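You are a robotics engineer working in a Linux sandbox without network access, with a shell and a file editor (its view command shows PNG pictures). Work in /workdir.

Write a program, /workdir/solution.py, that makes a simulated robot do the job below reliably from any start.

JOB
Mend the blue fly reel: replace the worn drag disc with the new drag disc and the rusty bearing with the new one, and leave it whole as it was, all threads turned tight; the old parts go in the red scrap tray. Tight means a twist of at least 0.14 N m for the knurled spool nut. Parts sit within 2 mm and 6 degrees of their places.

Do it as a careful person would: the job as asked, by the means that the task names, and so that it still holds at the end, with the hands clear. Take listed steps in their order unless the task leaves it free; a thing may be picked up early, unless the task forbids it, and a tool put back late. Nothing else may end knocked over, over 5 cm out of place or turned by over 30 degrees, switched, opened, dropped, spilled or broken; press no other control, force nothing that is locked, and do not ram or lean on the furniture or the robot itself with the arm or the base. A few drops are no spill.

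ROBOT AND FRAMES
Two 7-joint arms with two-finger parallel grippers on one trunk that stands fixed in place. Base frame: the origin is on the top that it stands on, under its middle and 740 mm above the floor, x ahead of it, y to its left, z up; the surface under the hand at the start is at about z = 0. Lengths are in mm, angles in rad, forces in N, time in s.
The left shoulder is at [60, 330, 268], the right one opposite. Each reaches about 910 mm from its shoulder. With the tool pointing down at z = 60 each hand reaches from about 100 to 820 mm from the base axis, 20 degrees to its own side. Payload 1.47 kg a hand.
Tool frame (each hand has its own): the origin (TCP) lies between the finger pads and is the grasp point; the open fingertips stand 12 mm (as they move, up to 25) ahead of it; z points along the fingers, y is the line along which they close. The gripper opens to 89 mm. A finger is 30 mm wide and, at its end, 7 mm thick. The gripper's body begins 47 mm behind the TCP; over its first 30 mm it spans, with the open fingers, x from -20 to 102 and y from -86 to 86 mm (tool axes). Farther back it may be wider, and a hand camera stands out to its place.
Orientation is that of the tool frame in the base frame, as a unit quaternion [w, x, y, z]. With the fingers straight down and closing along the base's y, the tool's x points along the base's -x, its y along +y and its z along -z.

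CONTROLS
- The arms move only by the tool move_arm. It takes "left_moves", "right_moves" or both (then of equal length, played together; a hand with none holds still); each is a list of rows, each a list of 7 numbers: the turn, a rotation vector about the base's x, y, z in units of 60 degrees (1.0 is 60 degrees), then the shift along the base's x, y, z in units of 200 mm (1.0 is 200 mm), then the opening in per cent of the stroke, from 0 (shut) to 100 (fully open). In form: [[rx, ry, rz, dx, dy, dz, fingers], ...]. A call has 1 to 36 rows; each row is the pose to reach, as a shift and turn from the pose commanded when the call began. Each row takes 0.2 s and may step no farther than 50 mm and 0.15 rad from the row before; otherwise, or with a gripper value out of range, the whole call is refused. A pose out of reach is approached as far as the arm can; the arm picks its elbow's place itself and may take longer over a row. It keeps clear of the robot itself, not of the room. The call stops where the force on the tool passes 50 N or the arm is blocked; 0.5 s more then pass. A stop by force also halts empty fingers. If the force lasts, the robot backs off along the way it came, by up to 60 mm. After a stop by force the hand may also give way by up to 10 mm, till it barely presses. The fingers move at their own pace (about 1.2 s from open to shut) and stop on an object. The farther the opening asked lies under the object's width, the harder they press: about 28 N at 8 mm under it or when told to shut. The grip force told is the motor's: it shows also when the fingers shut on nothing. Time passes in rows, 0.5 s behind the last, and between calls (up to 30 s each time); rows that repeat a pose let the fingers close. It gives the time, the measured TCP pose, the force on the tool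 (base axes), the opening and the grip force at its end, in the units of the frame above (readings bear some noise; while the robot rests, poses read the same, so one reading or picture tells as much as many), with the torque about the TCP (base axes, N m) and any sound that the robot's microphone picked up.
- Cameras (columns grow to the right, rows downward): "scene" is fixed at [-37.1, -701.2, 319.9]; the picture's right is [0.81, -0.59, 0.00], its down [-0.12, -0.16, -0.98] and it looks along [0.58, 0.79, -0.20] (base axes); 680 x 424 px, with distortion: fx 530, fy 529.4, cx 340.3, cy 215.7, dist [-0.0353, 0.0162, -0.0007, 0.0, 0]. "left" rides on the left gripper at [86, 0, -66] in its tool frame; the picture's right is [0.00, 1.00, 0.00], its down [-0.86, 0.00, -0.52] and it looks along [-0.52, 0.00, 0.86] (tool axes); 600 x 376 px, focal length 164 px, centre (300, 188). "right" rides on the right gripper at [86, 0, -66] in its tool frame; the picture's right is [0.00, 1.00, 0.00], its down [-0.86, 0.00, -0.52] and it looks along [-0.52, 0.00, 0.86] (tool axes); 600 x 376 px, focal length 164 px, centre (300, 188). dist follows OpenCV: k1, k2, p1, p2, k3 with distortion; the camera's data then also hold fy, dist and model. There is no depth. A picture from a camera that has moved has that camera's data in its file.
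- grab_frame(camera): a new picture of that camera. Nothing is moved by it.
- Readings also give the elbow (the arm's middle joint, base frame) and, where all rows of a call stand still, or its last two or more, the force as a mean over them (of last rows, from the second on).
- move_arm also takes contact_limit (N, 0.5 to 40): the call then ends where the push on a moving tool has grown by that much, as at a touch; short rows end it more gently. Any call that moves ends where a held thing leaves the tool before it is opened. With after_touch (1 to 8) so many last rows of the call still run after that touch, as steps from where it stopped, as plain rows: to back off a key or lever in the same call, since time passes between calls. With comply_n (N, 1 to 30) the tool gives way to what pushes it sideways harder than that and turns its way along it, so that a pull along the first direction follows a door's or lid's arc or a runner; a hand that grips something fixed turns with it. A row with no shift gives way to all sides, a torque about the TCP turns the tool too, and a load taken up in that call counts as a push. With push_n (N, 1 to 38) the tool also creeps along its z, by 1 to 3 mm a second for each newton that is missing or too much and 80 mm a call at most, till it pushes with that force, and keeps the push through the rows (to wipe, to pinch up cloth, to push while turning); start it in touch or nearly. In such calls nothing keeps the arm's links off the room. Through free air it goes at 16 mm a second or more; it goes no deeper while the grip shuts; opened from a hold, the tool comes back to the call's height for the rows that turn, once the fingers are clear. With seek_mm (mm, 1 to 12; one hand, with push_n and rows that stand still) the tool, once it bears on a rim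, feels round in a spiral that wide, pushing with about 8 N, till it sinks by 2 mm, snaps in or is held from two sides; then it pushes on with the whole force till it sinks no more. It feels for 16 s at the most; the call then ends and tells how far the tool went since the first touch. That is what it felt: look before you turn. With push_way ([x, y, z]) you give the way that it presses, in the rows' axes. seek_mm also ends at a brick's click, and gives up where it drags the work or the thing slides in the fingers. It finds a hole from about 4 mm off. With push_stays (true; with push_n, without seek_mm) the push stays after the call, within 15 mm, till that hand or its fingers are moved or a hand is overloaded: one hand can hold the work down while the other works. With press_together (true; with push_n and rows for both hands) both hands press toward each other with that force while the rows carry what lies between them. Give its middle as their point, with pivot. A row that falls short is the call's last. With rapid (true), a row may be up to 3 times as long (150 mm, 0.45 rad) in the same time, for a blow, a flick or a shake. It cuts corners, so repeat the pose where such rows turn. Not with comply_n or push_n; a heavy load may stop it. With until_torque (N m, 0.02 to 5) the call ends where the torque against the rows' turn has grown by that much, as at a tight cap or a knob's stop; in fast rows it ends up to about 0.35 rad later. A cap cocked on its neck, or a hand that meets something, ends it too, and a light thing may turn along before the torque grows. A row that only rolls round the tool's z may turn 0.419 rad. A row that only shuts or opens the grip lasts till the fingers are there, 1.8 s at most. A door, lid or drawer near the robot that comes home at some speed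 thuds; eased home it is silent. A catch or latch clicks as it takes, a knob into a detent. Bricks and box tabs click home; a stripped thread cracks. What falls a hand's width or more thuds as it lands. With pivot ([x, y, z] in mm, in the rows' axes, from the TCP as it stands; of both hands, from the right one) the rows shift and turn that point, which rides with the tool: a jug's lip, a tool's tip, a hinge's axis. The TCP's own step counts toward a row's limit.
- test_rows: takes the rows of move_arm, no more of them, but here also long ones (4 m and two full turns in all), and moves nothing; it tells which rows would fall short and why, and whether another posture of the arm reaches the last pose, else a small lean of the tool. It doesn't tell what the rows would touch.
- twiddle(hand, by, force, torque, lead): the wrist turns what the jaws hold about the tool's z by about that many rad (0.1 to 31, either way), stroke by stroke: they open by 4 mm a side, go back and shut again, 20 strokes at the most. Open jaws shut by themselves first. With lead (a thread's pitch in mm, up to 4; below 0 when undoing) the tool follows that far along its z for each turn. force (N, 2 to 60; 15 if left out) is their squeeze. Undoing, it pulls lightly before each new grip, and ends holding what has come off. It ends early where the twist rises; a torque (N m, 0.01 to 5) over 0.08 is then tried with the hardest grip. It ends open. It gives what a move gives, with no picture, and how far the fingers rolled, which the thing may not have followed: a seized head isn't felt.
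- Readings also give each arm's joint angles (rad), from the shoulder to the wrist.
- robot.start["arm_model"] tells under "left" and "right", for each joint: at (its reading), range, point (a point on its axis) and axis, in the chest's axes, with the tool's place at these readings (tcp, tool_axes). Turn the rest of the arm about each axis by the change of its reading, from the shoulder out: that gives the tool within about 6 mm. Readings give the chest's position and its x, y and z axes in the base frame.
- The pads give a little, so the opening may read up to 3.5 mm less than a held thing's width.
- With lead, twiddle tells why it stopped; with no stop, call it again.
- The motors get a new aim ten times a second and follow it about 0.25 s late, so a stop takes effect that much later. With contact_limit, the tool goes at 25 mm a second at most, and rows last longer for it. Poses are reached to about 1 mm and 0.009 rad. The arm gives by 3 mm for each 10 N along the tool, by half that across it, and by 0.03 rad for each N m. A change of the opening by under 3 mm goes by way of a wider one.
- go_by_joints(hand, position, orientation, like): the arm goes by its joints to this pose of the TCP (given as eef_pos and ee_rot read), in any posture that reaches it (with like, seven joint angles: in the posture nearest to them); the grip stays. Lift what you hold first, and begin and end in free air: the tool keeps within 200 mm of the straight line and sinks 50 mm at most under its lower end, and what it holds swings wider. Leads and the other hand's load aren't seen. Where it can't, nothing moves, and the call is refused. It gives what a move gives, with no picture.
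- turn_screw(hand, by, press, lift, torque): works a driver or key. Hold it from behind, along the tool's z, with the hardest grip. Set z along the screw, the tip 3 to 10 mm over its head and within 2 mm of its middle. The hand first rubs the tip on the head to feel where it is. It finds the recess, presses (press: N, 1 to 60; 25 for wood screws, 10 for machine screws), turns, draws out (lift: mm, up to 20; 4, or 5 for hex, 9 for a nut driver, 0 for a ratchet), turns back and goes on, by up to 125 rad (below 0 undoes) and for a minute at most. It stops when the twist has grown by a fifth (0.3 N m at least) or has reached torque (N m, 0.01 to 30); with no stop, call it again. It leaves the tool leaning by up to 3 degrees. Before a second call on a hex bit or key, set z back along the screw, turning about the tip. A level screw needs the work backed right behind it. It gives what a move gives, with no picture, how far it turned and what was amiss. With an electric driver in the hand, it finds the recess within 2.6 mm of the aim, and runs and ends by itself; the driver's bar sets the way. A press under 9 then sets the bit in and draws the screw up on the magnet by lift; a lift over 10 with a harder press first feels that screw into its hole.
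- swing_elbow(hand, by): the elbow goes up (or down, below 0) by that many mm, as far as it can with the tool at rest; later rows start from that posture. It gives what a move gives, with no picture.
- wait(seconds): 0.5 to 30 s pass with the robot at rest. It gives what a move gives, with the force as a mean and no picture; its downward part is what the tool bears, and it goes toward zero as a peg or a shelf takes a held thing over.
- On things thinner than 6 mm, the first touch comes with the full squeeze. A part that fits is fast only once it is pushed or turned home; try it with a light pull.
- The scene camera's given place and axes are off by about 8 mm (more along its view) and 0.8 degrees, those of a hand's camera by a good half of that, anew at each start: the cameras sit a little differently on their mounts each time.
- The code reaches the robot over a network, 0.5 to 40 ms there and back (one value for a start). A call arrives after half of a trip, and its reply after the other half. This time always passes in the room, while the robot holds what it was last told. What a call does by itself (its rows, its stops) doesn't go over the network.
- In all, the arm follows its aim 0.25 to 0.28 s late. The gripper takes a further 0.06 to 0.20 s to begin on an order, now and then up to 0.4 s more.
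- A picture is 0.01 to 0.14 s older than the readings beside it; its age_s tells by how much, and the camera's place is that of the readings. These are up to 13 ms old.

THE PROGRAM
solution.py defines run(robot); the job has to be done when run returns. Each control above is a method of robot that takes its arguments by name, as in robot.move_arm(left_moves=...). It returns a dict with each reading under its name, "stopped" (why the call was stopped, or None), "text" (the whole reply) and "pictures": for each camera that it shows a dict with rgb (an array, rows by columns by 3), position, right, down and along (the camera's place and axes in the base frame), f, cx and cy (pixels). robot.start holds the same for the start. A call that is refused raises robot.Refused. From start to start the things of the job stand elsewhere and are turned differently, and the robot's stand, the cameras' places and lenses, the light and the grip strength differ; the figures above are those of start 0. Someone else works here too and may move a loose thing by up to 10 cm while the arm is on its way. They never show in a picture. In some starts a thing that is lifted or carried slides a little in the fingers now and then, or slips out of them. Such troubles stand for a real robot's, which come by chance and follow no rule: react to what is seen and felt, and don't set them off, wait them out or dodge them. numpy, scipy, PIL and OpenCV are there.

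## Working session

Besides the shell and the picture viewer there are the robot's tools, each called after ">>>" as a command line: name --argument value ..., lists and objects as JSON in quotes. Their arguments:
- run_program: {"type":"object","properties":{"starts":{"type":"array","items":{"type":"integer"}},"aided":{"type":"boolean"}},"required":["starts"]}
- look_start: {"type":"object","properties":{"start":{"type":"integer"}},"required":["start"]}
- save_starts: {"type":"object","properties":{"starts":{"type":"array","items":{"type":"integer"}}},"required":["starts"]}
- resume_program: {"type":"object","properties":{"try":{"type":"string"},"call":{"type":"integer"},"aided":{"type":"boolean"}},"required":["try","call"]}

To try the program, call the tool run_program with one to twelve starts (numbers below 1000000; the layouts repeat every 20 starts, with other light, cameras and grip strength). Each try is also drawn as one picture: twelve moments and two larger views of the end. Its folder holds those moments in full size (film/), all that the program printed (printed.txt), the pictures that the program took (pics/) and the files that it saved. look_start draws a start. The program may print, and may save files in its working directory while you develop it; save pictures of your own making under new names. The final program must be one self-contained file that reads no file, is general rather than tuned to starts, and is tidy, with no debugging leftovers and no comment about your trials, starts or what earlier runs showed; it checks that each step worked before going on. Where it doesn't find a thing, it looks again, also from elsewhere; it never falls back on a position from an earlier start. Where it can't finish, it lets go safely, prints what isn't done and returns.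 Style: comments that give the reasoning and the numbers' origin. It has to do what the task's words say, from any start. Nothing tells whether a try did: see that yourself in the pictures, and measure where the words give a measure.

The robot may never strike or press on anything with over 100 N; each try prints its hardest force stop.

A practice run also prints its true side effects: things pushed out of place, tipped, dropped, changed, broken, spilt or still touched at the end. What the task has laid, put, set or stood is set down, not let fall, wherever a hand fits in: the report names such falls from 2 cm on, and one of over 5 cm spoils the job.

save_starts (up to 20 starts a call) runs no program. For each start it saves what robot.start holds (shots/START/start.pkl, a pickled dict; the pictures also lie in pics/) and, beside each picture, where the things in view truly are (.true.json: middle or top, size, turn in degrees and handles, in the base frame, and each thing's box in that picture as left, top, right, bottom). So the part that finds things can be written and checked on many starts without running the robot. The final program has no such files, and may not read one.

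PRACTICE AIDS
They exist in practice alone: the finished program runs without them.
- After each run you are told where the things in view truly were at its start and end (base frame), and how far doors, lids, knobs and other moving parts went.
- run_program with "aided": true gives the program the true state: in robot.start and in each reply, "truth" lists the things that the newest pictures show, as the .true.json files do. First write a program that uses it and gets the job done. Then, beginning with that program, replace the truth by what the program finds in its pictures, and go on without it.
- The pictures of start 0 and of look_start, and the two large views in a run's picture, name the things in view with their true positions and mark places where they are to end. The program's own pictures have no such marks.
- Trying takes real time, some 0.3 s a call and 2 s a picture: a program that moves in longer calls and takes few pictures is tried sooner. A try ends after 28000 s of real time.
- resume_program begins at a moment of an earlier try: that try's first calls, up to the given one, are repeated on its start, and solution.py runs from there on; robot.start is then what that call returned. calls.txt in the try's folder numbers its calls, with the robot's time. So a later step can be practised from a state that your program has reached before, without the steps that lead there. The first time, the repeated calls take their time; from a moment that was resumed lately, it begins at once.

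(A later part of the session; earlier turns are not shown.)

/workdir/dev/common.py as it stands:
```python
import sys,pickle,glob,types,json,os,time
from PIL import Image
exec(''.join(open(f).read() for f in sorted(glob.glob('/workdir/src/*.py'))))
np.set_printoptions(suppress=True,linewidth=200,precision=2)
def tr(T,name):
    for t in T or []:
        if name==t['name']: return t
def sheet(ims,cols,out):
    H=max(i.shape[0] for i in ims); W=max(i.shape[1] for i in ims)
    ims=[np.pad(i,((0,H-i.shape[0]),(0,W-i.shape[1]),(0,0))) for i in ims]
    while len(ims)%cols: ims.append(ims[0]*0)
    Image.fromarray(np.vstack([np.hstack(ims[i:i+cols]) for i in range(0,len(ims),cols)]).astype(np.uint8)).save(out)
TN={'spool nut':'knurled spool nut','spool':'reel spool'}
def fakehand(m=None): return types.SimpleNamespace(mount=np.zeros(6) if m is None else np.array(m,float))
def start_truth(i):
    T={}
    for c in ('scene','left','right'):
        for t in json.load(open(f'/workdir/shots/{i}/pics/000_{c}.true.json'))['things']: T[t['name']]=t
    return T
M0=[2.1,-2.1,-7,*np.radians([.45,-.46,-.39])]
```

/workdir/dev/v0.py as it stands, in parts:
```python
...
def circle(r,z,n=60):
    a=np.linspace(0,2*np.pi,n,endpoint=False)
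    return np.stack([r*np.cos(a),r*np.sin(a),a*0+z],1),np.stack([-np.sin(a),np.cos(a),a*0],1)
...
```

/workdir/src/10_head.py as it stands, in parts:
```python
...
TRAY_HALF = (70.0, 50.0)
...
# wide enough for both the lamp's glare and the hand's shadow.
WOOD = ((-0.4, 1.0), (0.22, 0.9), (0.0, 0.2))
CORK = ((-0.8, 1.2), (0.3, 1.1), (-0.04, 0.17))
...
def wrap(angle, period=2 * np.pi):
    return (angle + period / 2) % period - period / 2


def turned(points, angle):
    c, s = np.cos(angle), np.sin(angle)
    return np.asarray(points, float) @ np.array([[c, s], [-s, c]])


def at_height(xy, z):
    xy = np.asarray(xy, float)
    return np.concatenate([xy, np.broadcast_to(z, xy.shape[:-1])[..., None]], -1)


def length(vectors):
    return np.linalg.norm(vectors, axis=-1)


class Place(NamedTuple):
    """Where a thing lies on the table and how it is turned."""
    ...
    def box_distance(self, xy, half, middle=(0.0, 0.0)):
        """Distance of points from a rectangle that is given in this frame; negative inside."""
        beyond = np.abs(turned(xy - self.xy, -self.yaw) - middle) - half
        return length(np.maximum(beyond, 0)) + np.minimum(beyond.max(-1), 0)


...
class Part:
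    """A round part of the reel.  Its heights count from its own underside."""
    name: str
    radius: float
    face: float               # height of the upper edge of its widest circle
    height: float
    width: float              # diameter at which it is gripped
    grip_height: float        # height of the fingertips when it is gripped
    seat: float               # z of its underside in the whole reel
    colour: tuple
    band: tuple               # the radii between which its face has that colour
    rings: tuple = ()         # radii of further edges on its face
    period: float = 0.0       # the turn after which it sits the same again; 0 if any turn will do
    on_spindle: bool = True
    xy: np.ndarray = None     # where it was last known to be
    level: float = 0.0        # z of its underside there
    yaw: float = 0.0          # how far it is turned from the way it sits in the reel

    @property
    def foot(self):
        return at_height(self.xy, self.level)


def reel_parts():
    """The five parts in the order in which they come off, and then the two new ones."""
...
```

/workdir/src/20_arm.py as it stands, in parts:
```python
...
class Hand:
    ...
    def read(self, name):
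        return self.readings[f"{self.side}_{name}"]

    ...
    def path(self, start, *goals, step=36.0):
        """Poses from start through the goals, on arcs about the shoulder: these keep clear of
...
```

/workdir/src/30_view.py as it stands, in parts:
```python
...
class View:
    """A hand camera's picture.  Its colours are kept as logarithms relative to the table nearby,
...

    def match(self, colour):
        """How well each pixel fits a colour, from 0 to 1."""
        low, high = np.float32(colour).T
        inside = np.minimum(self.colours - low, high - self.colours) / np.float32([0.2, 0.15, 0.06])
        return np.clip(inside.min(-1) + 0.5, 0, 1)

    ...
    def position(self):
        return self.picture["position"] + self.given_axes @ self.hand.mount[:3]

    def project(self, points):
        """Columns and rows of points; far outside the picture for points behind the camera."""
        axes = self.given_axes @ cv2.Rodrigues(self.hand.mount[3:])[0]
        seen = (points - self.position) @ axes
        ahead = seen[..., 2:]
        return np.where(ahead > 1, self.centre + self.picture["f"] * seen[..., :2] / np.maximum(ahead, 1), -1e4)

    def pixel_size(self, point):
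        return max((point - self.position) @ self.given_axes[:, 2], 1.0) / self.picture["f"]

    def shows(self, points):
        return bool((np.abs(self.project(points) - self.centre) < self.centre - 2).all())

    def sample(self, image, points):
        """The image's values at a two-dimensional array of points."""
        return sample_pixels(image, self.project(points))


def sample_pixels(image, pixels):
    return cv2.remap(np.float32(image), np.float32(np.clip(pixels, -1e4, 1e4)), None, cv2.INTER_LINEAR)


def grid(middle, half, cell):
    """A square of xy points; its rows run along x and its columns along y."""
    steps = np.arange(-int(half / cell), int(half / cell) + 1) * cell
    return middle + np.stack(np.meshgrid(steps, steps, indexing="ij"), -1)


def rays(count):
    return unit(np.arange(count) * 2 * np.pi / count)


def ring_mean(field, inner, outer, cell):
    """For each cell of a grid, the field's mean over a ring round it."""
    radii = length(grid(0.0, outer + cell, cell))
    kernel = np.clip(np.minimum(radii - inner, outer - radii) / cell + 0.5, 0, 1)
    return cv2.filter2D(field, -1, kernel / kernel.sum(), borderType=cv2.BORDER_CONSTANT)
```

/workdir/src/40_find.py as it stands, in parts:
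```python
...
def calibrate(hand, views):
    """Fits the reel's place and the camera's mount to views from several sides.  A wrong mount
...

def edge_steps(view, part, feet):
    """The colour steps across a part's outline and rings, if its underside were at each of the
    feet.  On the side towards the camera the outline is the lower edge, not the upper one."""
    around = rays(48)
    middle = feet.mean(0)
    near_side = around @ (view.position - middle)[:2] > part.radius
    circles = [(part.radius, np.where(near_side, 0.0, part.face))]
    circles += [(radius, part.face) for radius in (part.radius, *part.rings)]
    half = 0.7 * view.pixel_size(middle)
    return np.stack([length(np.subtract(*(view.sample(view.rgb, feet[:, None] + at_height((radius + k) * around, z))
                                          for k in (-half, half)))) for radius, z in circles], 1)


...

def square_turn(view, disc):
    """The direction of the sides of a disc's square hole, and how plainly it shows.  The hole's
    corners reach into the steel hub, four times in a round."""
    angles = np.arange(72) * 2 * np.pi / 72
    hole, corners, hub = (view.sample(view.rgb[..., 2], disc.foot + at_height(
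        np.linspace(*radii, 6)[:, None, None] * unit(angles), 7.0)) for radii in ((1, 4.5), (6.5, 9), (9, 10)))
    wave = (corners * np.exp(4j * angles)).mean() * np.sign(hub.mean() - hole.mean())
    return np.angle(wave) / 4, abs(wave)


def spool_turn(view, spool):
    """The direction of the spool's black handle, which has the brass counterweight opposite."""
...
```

```bash
cd /workdir; python - <<'E'
s=open('src/40_find.py').read()
a=s.index('def edge_steps'); b=s.index('def square_turn')
s=s[:a]+'''def edge_steps(view, part, feet, askew=0.0):
    """The colour steps across a part's outline and rings, if its underside were at each of the
    feet.  On the side towards the camera the outline is the lower edge, not the upper one."""
    around = rays(48)
    middle = feet.mean(0)
    near_side = around @ (view.position - middle)[:2] > part.radius
    circles = [at_height(part.radius * around, np.where(near_side, 0.0, part.face))]
    circles += [at_height(radius * around, part.face) for radius in (part.radius, *part.rings)]
    step = at_height(0.7 * view.pixel_size(middle) * turned(around, askew), 0.0)
    return np.stack([length(view.sample(view.rgb, feet[:, None] + circle + step)
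                            - view.sample(view.rgb, feet[:, None] + circle - step)) for circle in circles], 1)


def fit_part(view, part, foot, reach, upright=False):
    """Shifts a part's foot by up to reach, sideways or else up and down, till its edges fit."""
    coarse = 0.7 * view.pixel_size(foot)
    for half, cell in ((reach, coarse), (coarse, coarse / 6)):
        shifts = grid(0.0, half, cell)
        feet = foot + (shifts[:, 0, :1] * [0, 0, 1] if upright else at_height(shifts.reshape(-1, 2), 0.0))
        foot = feet[np.sqrt(edge_steps(view, part, feet) + 5).mean((1, 2)).argmax()]
    return foot


def likeness(view, part, foot):
    """From 0 to 1: how much of a round outline shows there, with the part's colour inside it and,
    if it lies on the table, grey outside."""
    def share(colour, radii, z):
        points = foot + at_height(np.linspace(*radii, 5)[:, None, None] * rays(48), z)
        return view.sample(view.match(colour), points).mean()

    across, along = (edge_steps(view, part, foot[None], askew)[0, 0] for askew in (0.0, np.pi / 2))
    outline = np.clip((across - 1.3 * along) / 6, 0, 1).mean()
    inside = min(1.0, share(part.colour, part.band, part.face) / 0.35)
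    beside = part.radius + part.face / 2
    outside = 1.0 if foot[2] > 0 else min(1.0, share(GREY, (beside + 2, beside + 10), 0.0) / 0.7)
    return float(outline * inside * outside)


def spot_part(view, part, level_at):
    """The places in view that look most like the part, each as its likeness and its foot."""
    cell = max(1.5, view.position[2] / 200)
    cells = grid(view.position[:2], 1.4 * view.position[2], cell)
    level = level_at(cells)
    coloured = view.sample(view.match(part.colour), at_height(cells, level + part.face))
    merit = ring_mean(coloured, *part.band, cell) - ring_mean(coloured, part.radius + 2, part.radius + 9, cell)
    # A part on the table has table round it, unlike its picture on the leaflet.
    bare = ring_mean(view.sample(view.table, at_height(cells, 0.0)), part.radius + 14, part.radius + 26, cell)
    merit[(level == 0) & (bare < 0.4)] = 0
    peaks = np.argwhere((merit == ndimage.maximum_filter(merit, int(2 * part.radius / cell))) & (merit > 0.12))
    feet = [fit_part(view, part, at_height(cells[peak], level[peak]), 3 + part.radius / 6)
            for peak in sorted(map(tuple, peaks), key=lambda peak: -merit[peak])[:5]]
    return sorted(((likeness(view, part, foot), foot) for foot in feet), key=lambda pair: -pair[0])


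'''+s[b:]
open('src/40_find.py','w').write(s)
s=open('src/10_head.py').read()
s=s.replace("WOOD = (","GREY = ((-1.2, 0.35), (-0.2, 0.3), (-0.09, 0.09))\nWOOD = (")
open('src/10_head.py','w').write(s)
E
sed -i "s/return view.sample(view.match(colour), points).mean()/return match(view.sample(view.colours, points), colour).mean()/; s/view.match(\([A-Za-z.]*\))/match(view.colours, \1)/g" src/40_find.py
python - <<'E'
s=open('/workdir/src/30_view.py').read()
a=s.index('    def match('); b=s.index('    @property\n    def position')
s=s[:a]+s[b:]
s=s.replace('def sample_pixels(image','''def match(colours, colour):
    """How well each of the colours fits a range of colour, from 0 to 1."""
    low, high = np.float32(colour).T
    inside = np.minimum(colours - low, high - colours) / np.float32([0.2, 0.15, 0.06])
    return np.clip(inside.min(-1) + 0.5, 0, 1)


def sample_pixels(image''',1) if False else s.replace('\ndef sample_pixels(image','''
def match(colours, colour):
    """How well each of the colours fits a range of colour, from 0 to 1."""
    low, high = np.float32(colour).T
    inside = np.minimum(colours - low, high - colours) / np.float32([0.2, 0.15, 0.06])
    return np.clip(inside.min(-1) + 0.5, 0, 1)


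def sample_pixels(image''',1)
open('/workdir/src/30_view.py','w').write(s)
E
cat > dev/t_close.py <<'E'
exec(open('/workdir/dev/common.py').read())
parts=reel_parts()
h=fakehand()
for fs in (['runs/002_start0/r%d.pkl'%i for i in (1,2,3)],['runs/002_start0/r%d.pkl'%i for i in (1,2,3,4,5)],['runs/008_start0/%s.pkl'%i for i in ('q25','t1','u')]):
    h.mount=np.zeros(6); t0=time.time()
    print([ (P['tcp'],np.round(P['right'],1)) for P in (pickle.load(open(f,'rb')) for f in fs)])
    print(calibrate(h,[View(pickle.load(open(f,'rb')),h) for f in fs]),h.mount[:3],np.degrees(h.mount[3:]),time.time()-t0)
h=fakehand(M0)
for f in sorted(glob.glob('runs/00[2568]*/*.pkl')):
    if 'leaf' in f or 'l1' in f: continue
    P=pickle.load(open(f,'rb')); v=View(P,h); out=f[5:8]+' '+os.path.basename(f)[:-4]
    tray=Place(np.array([448.,300]),np.radians(-93))
    for part in parts:
        tt=tr(P['truth'],TN.get(part.name,part.name))
        if tt and tt['foot_top_z'][0]>6:
            foot=np.array([*tt['centre'][:2],tt['foot_top_z'][0]])
            if v.shows(foot[None]):
                g=fit_part(v,part,foot+[1,1,0],5); u=fit_part(v,part,foot+[0,0,3],12,True)
                out+=f" | ^{part.name[:8]} {likeness(v,part,g):.2f} {np.round((g-foot)[:2],1)} dz{u[2]-foot[2]:.1f}"
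        fo=spot_part(v,part,lambda c:4.*(tray.box_distance(c,TRAY_HALF)<0)); hit=False
        for l,foot in fo:
            e=length(foot[:2]-tt['centre'][:2]) if tt else 999
            if e<20 and tt['foot_top_z'][0]<6:
                hit=True
                out+=f" | {part.name[:8]} {l:.2f} {np.round(foot[:2]-tt['centre'][:2],1)}"
                part.xy=foot[:2]
                if 'new drag' in part.name:
                    a,s=square_turn(v,part); out+=f" sq{np.degrees(wrap(a-np.radians(tt['yaw']),np.pi/2)):.0f}/{s:.0f}"
                if 'spool'==part.name: out+=f" turn{np.degrees(wrap(spool_turn(v,part)-np.radians(tt['yaw']+180))):.0f}"
            elif l>0.5: out+=f" | FALSE {part.name} {l:.2f} {np.round(foot[:2])}"
        if tt and not hit and tt['foot_top_z'][0]<6 and v.shows(at_height(tt['centre'][:2]+part.radius*rays(8),part.face)) and length(v.position[:2]-tt['centre'][:2])<1.2*v.position[2]: out+=f" | MISSED {part.name}"
    print(out)
E
python dev/t_close.py; python dev/t_start.py | sed 's/tray.*\] -\?[0-9]//' | cut -c1-5,30-
```

```text
[([347.2, -1.0, 130.7], array([-0.,  1., -0.])), ([347.9, -1.2, 101.3], array([-0.,  1.,  0.])), ([402.1, -0.4, 131.9], array([0., 1., 0.]))]
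(Place(xy=array([347.26,  -1.39]), yaw=np.float64(0.009682027291734086)), np.float64(0.0954116517300192)) [-0.17 -2.21 -6.75] [ 0.45 -0.27 -0.87] 1.6532304286956787
[([347.2, -1.0, 130.7], array([-0.,  1., -0.])), ([347.9, -1.2, 101.3], array([-0.,  1.,  0.])), ([402.1, -0.4, 131.9], array([0., 1., 0.])), ([349.5, -60.6, 120.9], array([-1.,  0., -0.])), ([348.0, -69.3, 113.8], array([-1.,  0., -0.]))]
(Place(xy=array([347.16,   0.45]), yaw=np.float64(0.007292652576996036)), np.float64(0.09726317864039818)) [ 1.78 -2.38 -6.82] [ 0.43 -0.32 -0.72] 2.6984639167785645
[([347.2, 0.4, 129.8], array([0., 1., 0.])), ([348.0, 0.2, 92.6], array([-1. ,  0.2, -0. ])), ([347.9, 0.2, 91.9], array([-0.2, -1. ,  0. ]))]
(Place(xy=array([347.34,   0.57]), yaw=np.float64(-0.005659454348429195)), np.float64(0.12052286467300397)) [ 2.65 -2.9  -6.52] [ 0.25 -0.62 -0.08] 1.6018345355987549
002 b1 | ^spool 0.12 [-0.5  0.1] dz-0.0 | new bear 0.97 [-0.6  0.5]
002 d1 | ^spool 0.07 [-0.   0.9] dz0.5 | new drag 1.00 [-0.2  0.1] sq2/13
002 d2 | ^spool 0.02 [-0.5  1.3] dz0.8 | new drag 1.00 [-0.1  0.9] sq1/29
002 r1 | ^spool nu 0.79 [-4.5  0.2] dz-5.2 | ^spool 0.89 [-0.5  0.3] dz-0.6 | FALSE rusty bearing 0.58 [ 455. -127.] | new drag 1.00 [-0.7  1.1] sq13/1 | new bear 0.84 [-0.9  0.1]
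002 r2 | ^spool nu 0.56 [-4.3  1. ] dz-4.6 | ^spool 0.94 [-0.6  0.3] dz-0.5 | new drag 1.00 [-1.1  1.8] sq-17/1 | new bear 0.88 [-1.   0.1]
002 r3 | ^spool nu 1.00 [-0.8  0.5] dz-7.9 | ^spool 0.62 [-0.7  0.6] dz0.9 | new drag 1.00 [-0.5  1.1] sq5/3 | new bear 0.95 [-0.7  0.8]
002 r4 | ^spool nu 0.77 [-0.5 -4.6] dz-3.4 | ^spool 0.69 [-0.6  0.7] dz0.8
002 r5 | ^spool nu 0.65 [-0.6 -4.6] dz-3.1 | ^spool 0.69 [-0.2  0.7] dz0.7
005 n4 | ^spool nu 0.56 [-1.8  0.5] dz-1.1 | ^spool 0.57 [-0.4  0.1] dz-0.0 | new drag 1.00 [-0.4  0.6] sq7/2 | new bear 0.95 [-0.5  0.1]
005 n5 | ^spool nu 0.71 [-3.8 -1.7] dz-3.3 | ^spool 0.59 [-0.2  0.6] dz0.4 | new drag 1.00 [-0.3  0.6] sq4/3 | new bear 0.92 [-0.5  0.4]
005 n6 | spool nu 0.75 [-4.4 -0.5] | ^spool 0.27 [0.1 0.5] dz0.4 | FALSE new bearing 0.81 [ 236. -130.]
005 s1 | spool nu 0.73 [-0.2  2.9] | ^spool 0.96 [-0.3  0.4] dz-0.2 | FALSE rusty bearing 0.60 [459. 119.] | FALSE rusty bearing 0.60 [ 457. -127.] | new drag 1.00 [-0.6  0.9] sq4/1 | new bear 0.97 [-0.5  0.4] | FALSE new bearing 0.53 [ 228. -129.]
005 s2 | spool nu 0.80 [-0.1  3.4] | ^spool 0.80 [0.1 0.5] dz0.2 | new drag 0.40 [-5.  14.8] sq1/5 | new bear 0.98 [-0.5  0.5]
005 s3 | spool nu 0.15 [ 4.7 11.7] | ^spool 0.16 [-0.2  0.2] dz-0.1 | new bear 0.94 [-0.8 -0.2]
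005 s4 | spool nu 0.85 [1.4 2.9] | ^spool 0.71 [-0.5  0.5] dz0.4 | new drag 1.00 [-0.3  1.1] sq5/2 | new bear 0.96 [-0.4  0.4] | FALSE new bearing 0.56 [ 234. -133.]
006 a1 | spool nu 0.81 [0.3 3.3] | spool 0.60 [ 0.2 -0.8] turn-1 | ^rusty be 0.71 [-1.3  0.1] dz-1.4 | ^clutch p 0.81 [-1.5  0.2] dz-2.1 | ^worn dra 0.27 [0.3 0.4] dz0.1 | new bear 1.00 [-0.8  0.2]
006 a2 | spool nu 0.81 [-1.1  3.9] | ^rusty be 0.82 [-0.2 -0. ] dz-0.1 | ^clutch p 0.80 [-2.2  0.3] dz-1.5 | ^worn dra 0.17 [3.4 0.1] dz2.5 | new bear 0.98 [-1.   0.1] | FALSE new bearing 0.65 [ 230. -136.]
006 a3 | spool nu 0.76 [1.6 2.3] | spool 0.80 [-0.  -0.9] turn0 | ^rusty be 1.00 [-0.5 -0.1] dz-3.6 | ^clutch p 0.95 [-0.4  0.1] dz-1.5 | ^worn dra 0.02 [-0.7  0.3] dz-4.6 | new bear 0.97 [-0.4  0.2] | FALSE new bearing 0.58 [ 232. -128.]
006 b1 | spool nu 0.84 [-0.  3.] | spool 0.56 [-0.1 -1.1] turn-1 | ^clutch p 0.87 [-1.1 -0.1] dz-2.5 | ^worn dra 0.14 [-0.3 -0.3] dz-0.3 | new bear 0.98 [-0.8 -0.2]
006 b2 | spool nu 0.76 [-1.4  4.2] | ^clutch p 0.94 [-2.9  0.5] dz-1.9 | ^worn dra 0.04 [2.9 0.5] dz1.9 | new bear 1.00 [-1.4  0.1] | FALSE new bearing 0.62 [ 230. -135.]
006 b3 | spool nu 0.68 [-1.5 -0.2] | spool 0.78 [ 0.1 -0.5] turn0 | rusty be 0.40 [ -3.2 -13.5] | ^clutch p 0.99 [-0.2  0.3] dz-1.5 | ^worn dra 0.00 [-0.7  0.4] dz-5.2 | new bear 0.97 [-0.2  0.6]
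006 c1 | spool nu 0.91 [0.4 2.9] | spool 0.53 [ 0.4 -1. ] turn-1 | clutch p 0.63 [0.2 0.7] | ^worn dra 0.85 [-0.7  0.2] dz-1.1 | new bear 0.99 [-0.5  0.3]
006 c2 | spool nu 0.78 [-1.1  4. ] | clutch p 0.63 [-0.5  0.9] | ^worn dra 0.63 [-2.7  0.9] dz-1.9 | new bear 0.99 [-0.9 -0.2] | FALSE new bearing 0.72 [ 230. -135.]
006 c3 | spool nu 0.80 [1.5 2.6] | spool 0.74 [-0.1 -0.5] turn0 | rusty be 0.41 [ -5.1 -11.3] | clutch p 0.61 [0.7 0.9] | ^worn dra 1.00 [-0.4  0.3] dz-4.1 | new bear 0.98 [-0.7  0.4] | FALSE new bearing 0.50 [ 228. -128.]
006 d1 | spool nu 0.81 [0.3 3.5] | spool 0.54 [ 0.3 -0.5] turn-1 | clutch p 0.61 [0.  0.8] | new bear 0.94 [-0.9  0.1]
006 d2 | spool nu 0.78 [-1.8  3.8] | clutch p 0.52 [-0.5  1.1] | new bear 0.99 [-1.2  0.2] | FALSE new bearing 0.68 [ 230. -136.]
006 d3 | spool nu 0.77 [1.4 2.7] | spool 0.80 [-0.2 -0.4] turn0 | FALSE rusty bearing 0.66 [452. 262.] | FALSE rusty bearing 0.59 [433. 259.] | clutch p 0.60 [-0.1  1.1] | worn dra 0.68 [2.2 9.8] | new bear 0.99 [-0.6  0.6]
006 h31 | spool nu 0.74 [-1.1  3.2] | clutch p 0.39 [-0.3  0.7] | ^worn dra 0.48 [3.4 0.5] dz-1.3 | new bear 1.00 [-0.7 -0. ]
006 h45 | spool nu 0.86 [0.3 3.4] | spool 0.51 [ 0.2 -0.7] turn-1 | ^clutch p 0.60 [-1.5  0.5] dz-1.7 | ^worn dra 0.45 [6.2 1.1] dz11.2 | new bear 1.00 [-0.9  0.1] | FALSE new bearing 0.68 [ 228. -134.]
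006 h52 | spool nu 0.79 [0.1 3.5] | spool 0.58 [ 0.1 -0.8] turn-1 | ^rusty be 0.67 [-1.3  0.3] dz-1.2 | ^clutch p 0.59 [-1.   0.6] dz-1.5 | ^worn dra 0.34 [1.7 0.7] dz0.8 | new bear 0.99 [-0.7  0.4] | FALSE new bearing 0.52 [ 233. -128.]
006 h64 | spool nu 0.80 [0.1 3. ] | ^spool 0.56 [-0.2 -0.1] dz0.2 | new drag 0.34 [-9.6 12.5] sq13/4 | new bear 0.93 [-0.6  0.1] | FALSE new bearing 0.54 [ 233. -128.]
006 i31 | spool nu 0.76 [-0.1  3.3] | spool 0.66 [-0.  -0.5] turn-1 | clutch p 0.95 [0.3 1.2] | ^worn dra 0.89 [-0.1 -0.3] dz-0.3 | new bear 0.94 [-0.8  0.5] | FALSE new bearing 0.51 [ 227. -129.]
006 i45 | spool nu 0.81 [0.3 3. ] | spool 0.70 [ 0.3 -0.7] turn-1 | rusty be 1.00 [-0.4 -0.7] | ^clutch p 0.43 [-3.3  0. ] dz-2.9 | ^worn dra 0.76 [-0.6  0.2] dz-1.3 | new bear 0.95 [-0.4  0.3] | FALSE new bearing 0.57 [ 227. -129.]
006 i52 | spool nu 0.78 [-0.1  2.5] | spool 0.75 [ 0.1 -0.9] turn-1 | ^rusty be 0.67 [-2.   0.4] dz-1.7 | ^clutch p 0.93 [-1.1  0.2] dz-1.7 | ^worn dra 0.08 [0.4 0.1] dz-0.2 | new drag 0.68 [-0.5  0.3] sq11/1 | new bear 0.92 [-0.8  0.1] | FALSE new bearing 0.54 [ 227. -128.]
006 i64 | spool nu 0.74 [-0.3  2.8] | ^spool 0.53 [0.  0.3] dz0.2 | new drag 1.00 [-0.7  1. ] sq5/2 | new bear 0.93 [-0.9  0.4] | FALSE new bearing 0.60 [ 227. -129.]
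006 j31 | FALSE rusty bearing 0.62 [536. 344.] | FALSE rusty bearing 0.60 [439. 267.] | FALSE rusty bearing 0.60 [456. 272.] | FALSE rusty bearing 0.57 [535. 181.] | worn dra 0.85 [1.  0.3] | FALSE new drag disc 0.76 [449. 258.] | new bear 0.94 [-0.5  0.4]
006 j45 | spool nu 0.76 [-3.   2.2] | clutch p 1.00 [-0.4  1. ] | ^worn dra 0.40 [-1.   0.6] dz-1.1 | new drag 0.69 [-0.6  0.7] sq-18/2 | FALSE new bearing 0.99 [ 234. -133.] | new bear 0.66 [-3.6 -1.2]
006 j52 | rusty be 1.00 [-0.5 -0.6] | ^clutch p 0.47 [-0.3  1.7] dz-1.0 | ^worn dra 0.00 [-1.4 -4.6] dz0.0 | new bear 0.77 [-0.4  0.6]
006 j64 | spool nu 0.92 [ 0.3 -2.2] | spool 0.68 [-0.1  0. ] turn0 | ^rusty be 0.82 [-1. -0.] dz-0.2 | FALSE rusty bearing 0.64 [ 424. -208.] | FALSE rusty bearing 0.52 [427. -95.] | ^clutch p 0.85 [-1.6 -1. ] dz-0.8 | ^worn dra 0.38 [0.5 1.8] dz1.6 | new drag 0.98 [-0.6  0.4] sq2/6 | new bear 1.00 [-1.1  0. ]
008 g19 | spool nu 0.77 [-4.4  3.8] | clutch p 0.56 [-1.6  0.1] | ^new drag 0.02 [-4.4  1.3] dz-8.0 | FALSE new bearing 0.82 [ 235. -136.]
008 g22 | ^clutch p 0.39 [-3.5  3.9] dz-1.0 | ^new drag 0.11 [ 1.6 -4. ] dz14.6 | new bear 0.48 [-3.5  1.3]
008 g25 | spool nu 0.77 [-1.6 -1.8] | spool 0.60 [-0.1  0.4] turn-1 | ^clutch p 0.52 [-2.6 -2.2] dz-0.6 | ^new drag 0.29 [3.1 4.5] dz10.7 | ^new bear 0.82 [-1.2 -0.3] dz-0.2
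008 g28 | spool nu 0.46 [-4.5  0.1] | ^spool 0.02 [-0.1 -0.2] dz-0.1 | ^new drag 0.00 [-3.4  0.5] dz12.8 | ^new bear 0.00 [-4.3  4.8] dz5.1
008 g50 | new drag 0.62 [-1.  -0.2] sq-2/1
008 o19 | spool nu 0.86 [0.3 3.7] | spool 0.74 [ 0.1 -0.7] turn-1 | ^clutch p 0.55 [-1.7  0.1] dz-1.5 | ^new drag 0.75 [-1.   0.2] dz-1.5 | new bear 0.96 [-0.7  0.1] | FALSE new bearing 0.55 [ 234. -128.]
008 o22 | spool nu 0.86 [0.2 3.9] | spool 0.72 [ 0.  -0.5] turn-1 | ^clutch p 0.86 [-4.4 -0.4] dz-2.7 | ^new drag 0.58 [-0.9  0. ] dz-1.0 | ^new bear 0.27 [-1.5  0.5] dz-1.3 | FALSE new bearing 0.51 [ 233. -129.]
008 o25 | spool nu 0.83 [0.1 3.8] | ^spool 0.48 [-0.4 -0.2] dz-0.3 | FALSE rusty bearing 0.61 [456. 267.] | FALSE rusty bearing 0.52 [429. 251.] | FALSE rusty bearing 0.51 [475. 271.] | worn dra 0.77 [3.6 7.1] | ^new drag 0.03 [-0.5 -2.9] dz13.0 | ^new bear 0.00 [-0.3 -1.4] dz0.1 | FALSE new bearing 0.64 [ 232. -128.]
008 o28 | ^spool nu 0.55 [-1.3  3.2] dz-3.7 | ^spool 0.52 [-0.5 -0.2] dz-0.3 | ^new drag 0.04 [-4.3  5.5] dz14.6 | ^new bear 0.09 [3.8 3.5] dz1.9
008 o50 | spool nu 0.81 [0.  3.8] | spool 0.74 [ 0.1 -0.7] turn-1 | clutch p 0.75 [-1.1  0.1] | ^new drag 0.87 [-1.1  0.2] dz-1.1 | new bear 0.98 [-0.6  0.7]
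008 p19 | spool nu 0.87 [0.3 4.1] | ^clutch p 0.55 [-3.8  0.8] dz-8.4 | ^new drag 0.16 [-0.7 -0. ] dz-0.9 | new bear 1.00 [-0.4  0.3] | FALSE new bearing 0.57 [ 229. -136.]
008 p22 | spool nu 0.85 [0.1 3.9] | spool 0.65 [ 0.1 -1.1] turn-1 | ^clutch p 0.51 [-3.4  0.9] dz-4.4 | ^new drag 0.13 [-0.8 -0.3] dz-1.2 | ^new bear 0.22 [-1.   0.2] dz-0.9 | FALSE new bearing 0.68 [ 229. -136.]
008 p25 | spool nu 0.81 [0.  3.9] | ^spool 0.60 [-0.1  0.2] dz0.5 | ^new drag 0.05 [-1.6  6.4] dz15.6 | ^new bear 0.03 [4.  5.3] dz13.4 | FALSE new bearing 0.64 [ 229. -136.]
008 p28 | ^spool nu 0.72 [0.6 0.3] dz-4.5 | ^spool 0.56 [-0.3 -0.3] dz0.0 | ^new drag 0.03 [-4.2  5.8] dz10.9 | ^new bear 0.02 [4.5 3. ] dz8.1
008 p50 | spool nu 0.66 [-0.3  4.7] | clutch p 0.37 [-1.1  0.1] | ^new drag 0.78 [-1.4  0.8] dz-1.5 | new bear 1.00 [-0.7  0.4] | FALSE new bearing 0.62 [ 229. -137.]
008 q19 | spool nu 0.78 [0.  3.3] | spool 0.83 [-0.1 -0.7] turn-1 | FALSE rusty bearing 0.56 [456. 271.] | ^clutch p 0.83 [-3.9 -0.6] dz-1.8 | worn dra 0.77 [3.8 7.8] | ^new drag 0.73 [-0.8 -0.1] dz-1.6 | new bear 0.97 [-0.7  0.1] | FALSE new bearing 0.56 [ 228. -129.]
008 q22 | spool nu 0.80 [-0.   3.4] | spool 0.81 [-0.2 -0.4] turn-1 | FALSE rusty bearing 0.51 [456. 266.] | ^clutch p 0.75 [-2.1  0.1] dz-1.5 | worn dra 0.80 [4.  7.5] | ^new drag 0.53 [-0.4  0.3] dz-0.6 | ^new bear 0.80 [-1.2  0.2] dz-1.9 | FALSE new bearing 0.58 [ 232. -128.]
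008 q25 | spool nu 0.85 [0.1 3.6] | ^spool 0.75 [-0.5 -0.3] dz-0.4 | FALSE rusty bearing 0.65 [456. 267.] | worn dra 0.77 [3.  8.1] | ^new drag 0.10 [6.1 4.1] dz13.0 | ^new bear 0.00 [ 0.5 -1.7] dz13.7 | FALSE new bearing 0.64 [ 227. -131.]
008 q28 | ^spool nu 0.75 [2.9 2.4] dz-3.3 | ^spool 0.51 [-0.4  0. ] dz0.9 | ^new drag 0.08 [4.7 2.8] dz14.0 | ^new bear 0.00 [5.5 3.2] dz9.6
008 q50 | spool nu 0.72 [-0.   3.7] | spool 0.80 [-0.3 -0.3] turn-1 | FALSE rusty bearing 0.71 [455. 267.] | FALSE rusty bearing 0.55 [475. 272.] | clutch p 0.95 [-0.8  0.1] | worn dra 0.58 [-3.1 -1.6] | ^new drag 0.94 [-1.2  0.3] dz-1.9 | new bear 0.93 [-0.9  0.1] | FALSE new bearing 0.57 [ 234. -128.]
008 t0 | ^spool nu 0.57 [-2.  -3.7] dz-4.1 | ^spool 0.63 [-0.3 -0.3] dz-0.1 | ^new drag 0.12 [ 1.6 -4. ] dz15.0 | ^new bear 0.00 [-1.4  4.6] dz5.8
008 t1 | ^spool nu 0.64 [-0.5 -3.9] dz-4.1 | ^spool 0.70 [-0.5 -0.2] dz0.2 | ^new drag 0.08 [-2.4 -3.3] dz-6.9 | ^new bear 0.05 [6.1 3.7] dz7.2
008 t2 | ^spool nu 0.70 [3.6 0.3] dz-3.4 | ^spool 0.51 [-0.6  0.5] dz1.1 | ^new drag 0.12 [3.3 3.7] dz15.5 | ^new bear 0.00 [6.  4.1] dz10.9
008 u | ^spool nu 0.65 [3.2 0.5] dz-2.9 | ^spool 0.54 [-0.7  0.8] dz1.5 | ^new drag 0.05 [3.9 3.2] dz4.3 | ^new bear 0.00 [6. 6.] dz5.9
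 0 r               | FALSE spool 0.40 [344.  32.] | FALSE rusty bearing 0.42 [ 689. -358.] | FALSE worn drag disc 0.60 [ 702. -366.] | drag 1.00 e8 sq-2/7 | FALSE new drag disc 0.49 [319. -60.] | FALSE new drag disc 0.44 [431.  65.] | FALSE new drag disc 0.42 [429. -62.] | bear 1.00 e10 1.3s
 0 l              | FALSE rusty bearing 0.51 [688. 413.] | FALSE worn drag disc 0.60 [700. 425.] | FALSE worn drag disc 0.52 [ 359. -229.] | drag 0.99 e5 sq11/2 | FALSE new drag disc 0.43 [308.  59.] | bear 1.00 e2 1.4s
 1 r            | FALSE clutch plate 0.41 [ 603. -557.] | FALSE worn drag disc 0.43 [ 659. -501.] | drag 0.96 e11 sq-1/11 | FALSE new drag disc 0.44 [198. -59.] | FALSE new drag disc 0.43 [ 572. -537.] | bear 1.00 e12 1.6s
 1 l              | FALSE rusty bearing 0.42 [639. 337.] | FALSE worn drag disc 0.59 [654. 345.] | drag 1.00 e3 sq-1/5 | FALSE new drag disc 0.42 [323.  58.] | bear 0.91 e2 1.4s
 2 r         .4s
 2 l         .7s
 3 r 78      .6s
 3 l         .8s
 4 r         tray -                | FALSE rusty bearing 0.46 [ 680. -484.] | drag 0.98 e6 sq-2/23 | bear 0.98 e8 1.8s
 4 l         .7s
 5 r              | drag 0.73 e5 sq-0/24 | FALSE new drag disc 0.47 [369. -61.] | FALSE new drag disc 0.46 [256. -61.] | FALSE new drag disc 0.40 [368.  63.] | bear 0.84 e5 1.9s
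 5 l            | FALSE rusty bearing 0.42 [668. 399.] | FALSE rusty bearing 0.42 [671. 376.] | FALSE worn drag disc 0.60 [680. 390.] | drag 0.58 e8 sq-2/7 | FALSE new drag disc 0.44 [258.  54.] | bear 1.00 e12 1.6s
 6 r -114    tray -                | FALSE rusty bearing 0.43 [ 479. -481.] | FALSE clutch plate 0.42 [ 513. -554.] | FALSE worn drag disc 0.48 [ 147. -246.] | drag 1.00 e8 sq-10/2 | FALSE new drag disc 0.60 [ 498. -664.] | FALSE new drag disc 0.44 [ 469. -579.] | bear 0.98 e8 1.7s
 6 l 2       tray -                | bear 0.55 e7 1.6s
 7 r         tray -                | FALSE worn drag disc 0.56 [663. 145.] | drag 1.00 e4 sq-5/0 | FALSE new drag disc 0.48 [434.  11.] | FALSE new drag disc 0.47 [561.  10.] | bear 0.80 e5 1.7s
 7 l         tray -                | FALSE worn drag disc 0.55 [662.  34.] | FALSE worn drag disc 0.43 [ 687. -147.] | drag 0.98 e6 sq9/1 | FALSE new drag disc 0.49 [567. 117.] | FALSE new drag disc 0.47 [444.   8.] | FALSE new drag disc 0.42 [438. 117.] | bear 1.00 e5 1.7s
 8 r         tray -                | FALSE worn drag disc 0.43 [326. -30.] | drag 0.94 e3 sq-2/32 | FALSE new drag disc 0.50 [ 580. -624.] | bear 1.00 e4 1.5s
 8 l              | drag 0.98 e3 sq-3/3 | bear 0.95 e5 1.7s
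 9 r         tray -                | FALSE rusty bearing 0.44 [ 639. -326.] | drag 0.91 e10 sq0/5 | FALSE new drag disc 0.44 [438.  21.] | bear 0.88 e13 1.7s
 9 l               | FALSE rusty bearing 0.52 [ 695. -121.] | FALSE worn drag disc 0.56 [ 708. -140.] | drag 0.92 e7 sq0/7 | FALSE new drag disc 0.53 [570. 115.] | FALSE new drag disc 0.43 [446.   5.] | bear 0.96 e6 1.5s
10 r               | FALSE spool nut 0.58 [ 213. -183.] | FALSE clutch plate 0.50 [ 532. -591.] | drag 0.90 e6 sq-0/31 | FALSE new drag disc 0.56 [ 273. -114.] | FALSE new drag disc 0.42 [ 163. -115.] | bear 0.99 e5 1.8s
10 l               | drag 0.97 e11 sq-1/14 | FALSE new drag disc 0.58 [277.  12.] | FALSE new drag disc 0.44 [ 278. -107.] | bear 0.97 e12 2.1s
11 r              | FALSE clutch plate 0.52 [ 606. -511.] | drag 1.00 e2 sq1/6 | FALSE new drag disc 0.51 [ 570. -469.] | FALSE new drag disc 0.48 [207.  -8.] | FALSE new drag disc 0.46 [317.  -4.] | bear 1.00 e4 1.7s
11 l                 | drag 0.98 e1 sq-10/3 | FALSE new drag disc 0.45 [319. 117.] | bear 0.98 e2 1.8s
12 r              | FALSE clutch plate 0.43 [ 602. -601.] | drag 0.90 e4 sq1/30 | FALSE new drag disc 0.47 [323.   6.] | bear 1.00 e5 1.7s
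12 l               | drag 0.95 e1 sq-1/8 | FALSE new drag disc 0.51 [318.  11.] | bear 1.00 e2 1.7s
13 r                 | FALSE clutch plate 0.62 [ 626. -703.] | drag 1.00 e7 sq-0/15 | FALSE new drag disc 0.58 [ 591. -680.] | FALSE new drag disc 0.44 [ 216. -206.] | FALSE new drag disc 0.42 [ 327. -213.] | bear 1.00 e7 1.9s
13 l         .9s
14 r         tray -                | FALSE clutch plate 0.58 [ 629. -586.] | drag 0.90 e9 sq-1/26 | FALSE new drag disc 0.42 [323. -76.] | bear 1.00 e9 1.6s
14 l            | FALSE rusty bearing 0.41 [666. 377.] | FALSE worn drag disc 0.52 [680. 385.] | FALSE new drag disc 0.45 [308. -71.] | bear 1.00 e17 2.1s
15 r         tray -                | drag 1.00 e4 sq-1/5 | FALSE new drag disc 0.45 [ 253. -157.] | bear 0.98 e4 1.7s
15 l               | FALSE rusty bearing 0.41 [701. 339.] | FALSE worn drag disc 0.49 [713. 330.] | drag 0.98 e2 sq5/2 | FALSE new drag disc 0.44 [262. -42.] | FALSE new drag disc 0.43 [ 370. -162.] | bear 0.95 e2 1.7s
16 r         tray -                | FALSE worn drag disc 0.60 [ 667. -506.] | drag 1.00 e4 sq1/16 | FALSE new drag disc 0.40 [ 255. -109.] | bear 1.00 e4 1.7s
16 l               | FALSE rusty bearing 0.45 [700. 339.] | FALSE worn drag disc 0.55 [710. 348.] | drag 0.94 e9 sq3/5 | FALSE new drag disc 0.46 [367.   8.] | bear 1.00 e9 1.8s
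17 r               | FALSE worn drag disc 0.60 [ 648. -354.] | drag 0.99 e4 sq0/18 | bear 1.00 e1 2.2s
17 l                 | drag 0.96 e9 sq-4/1 | FALSE new drag disc 0.44 [260. 110.] | FALSE new drag disc 0.41 [377. -17.] | bear 0.97 e8 1.7s
19 r         .1s
19 l         .8s
```

```bash
cd /workdir; cat >> dev/common.py <<'E'
def overlay(v,part,foot,size=300,label='',gain=1.5,extra=None):
    c=v.project(foot+[0,0,part.face/2]); half=max(14,1.5*part.radius/v.pixel_size(foot)); sc=size/(2*half)
    M=np.array([[sc,0,size/2-sc*c[0]],[0,sc,size/2-sc*c[1]]])
    im=cv2.warpAffine(v.rgb,M,(size,size),flags=cv2.INTER_CUBIC); im=np.clip(255*(np.maximum(im,0)/max(np.percentile(im,99.5),1))**0.7,0,255).astype(np.uint8)
    for f,col in ((foot,(0,255,0)),(extra,(255,0,255))):
        if f is None: continue
        for r,z in [(part.radius,0),(part.radius,part.face)]+[(r,part.face) for r in part.rings]:
            for p in v.project(f+at_height(r*rays(24),z)):
                q=M@[*p,1]
                if abs(q).max()<1e4: cv2.circle(im,tuple(int(round(x)) for x in q),1,col,-1)
    cv2.putText(im,label,(3,14),0,0.45,(255,255,0),1)
    return im
E
cat > /tmp/o.py <<'E'
exec(open('/workdir/dev/common.py').read())
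parts={p.name:p for p in reel_parts()}; h=fakehand(M0); ims=[]
for f,n in [('002/r1','spool nut'),('002/r2','spool nut'),('002/r3','spool nut'),('002/r5','spool nut'),('005/n6','spool nut'),('006/a1','spool nut'),('008/g19','spool nut'),('008/g28','spool nut'),('006/b1','clutch plate'),('006/b2','clutch plate'),('006/c1','clutch plate'),('008/g19','clutch plate'),('002/d1','new drag disc'),('008/q50','new drag disc'),('008/g50','new drag disc'),('006/c2','worn drag disc'),('002/b1','new bearing'),('008/g22','new bearing'),('008/q22','new bearing'),('006/a2','rusty bearing'),('006/j64','spool'),('006/j31','worn drag disc'),('008/o19','clutch plate'),('008/o22','new bearing')]:
    P=pickle.load(open('runs/'+f.replace('/','_start0/')+'.pkl','rb')); tt=tr(P['truth'],TN.get(n,n))
    ims.append(overlay(View(P,h),parts[n],np.array([*tt['centre'][:2],tt['foot_top_z'][0]]),label=f))
sheet(ims,6,'/tmp/a.png')
E
python /tmp/o.py
```

```text
(no output)
```

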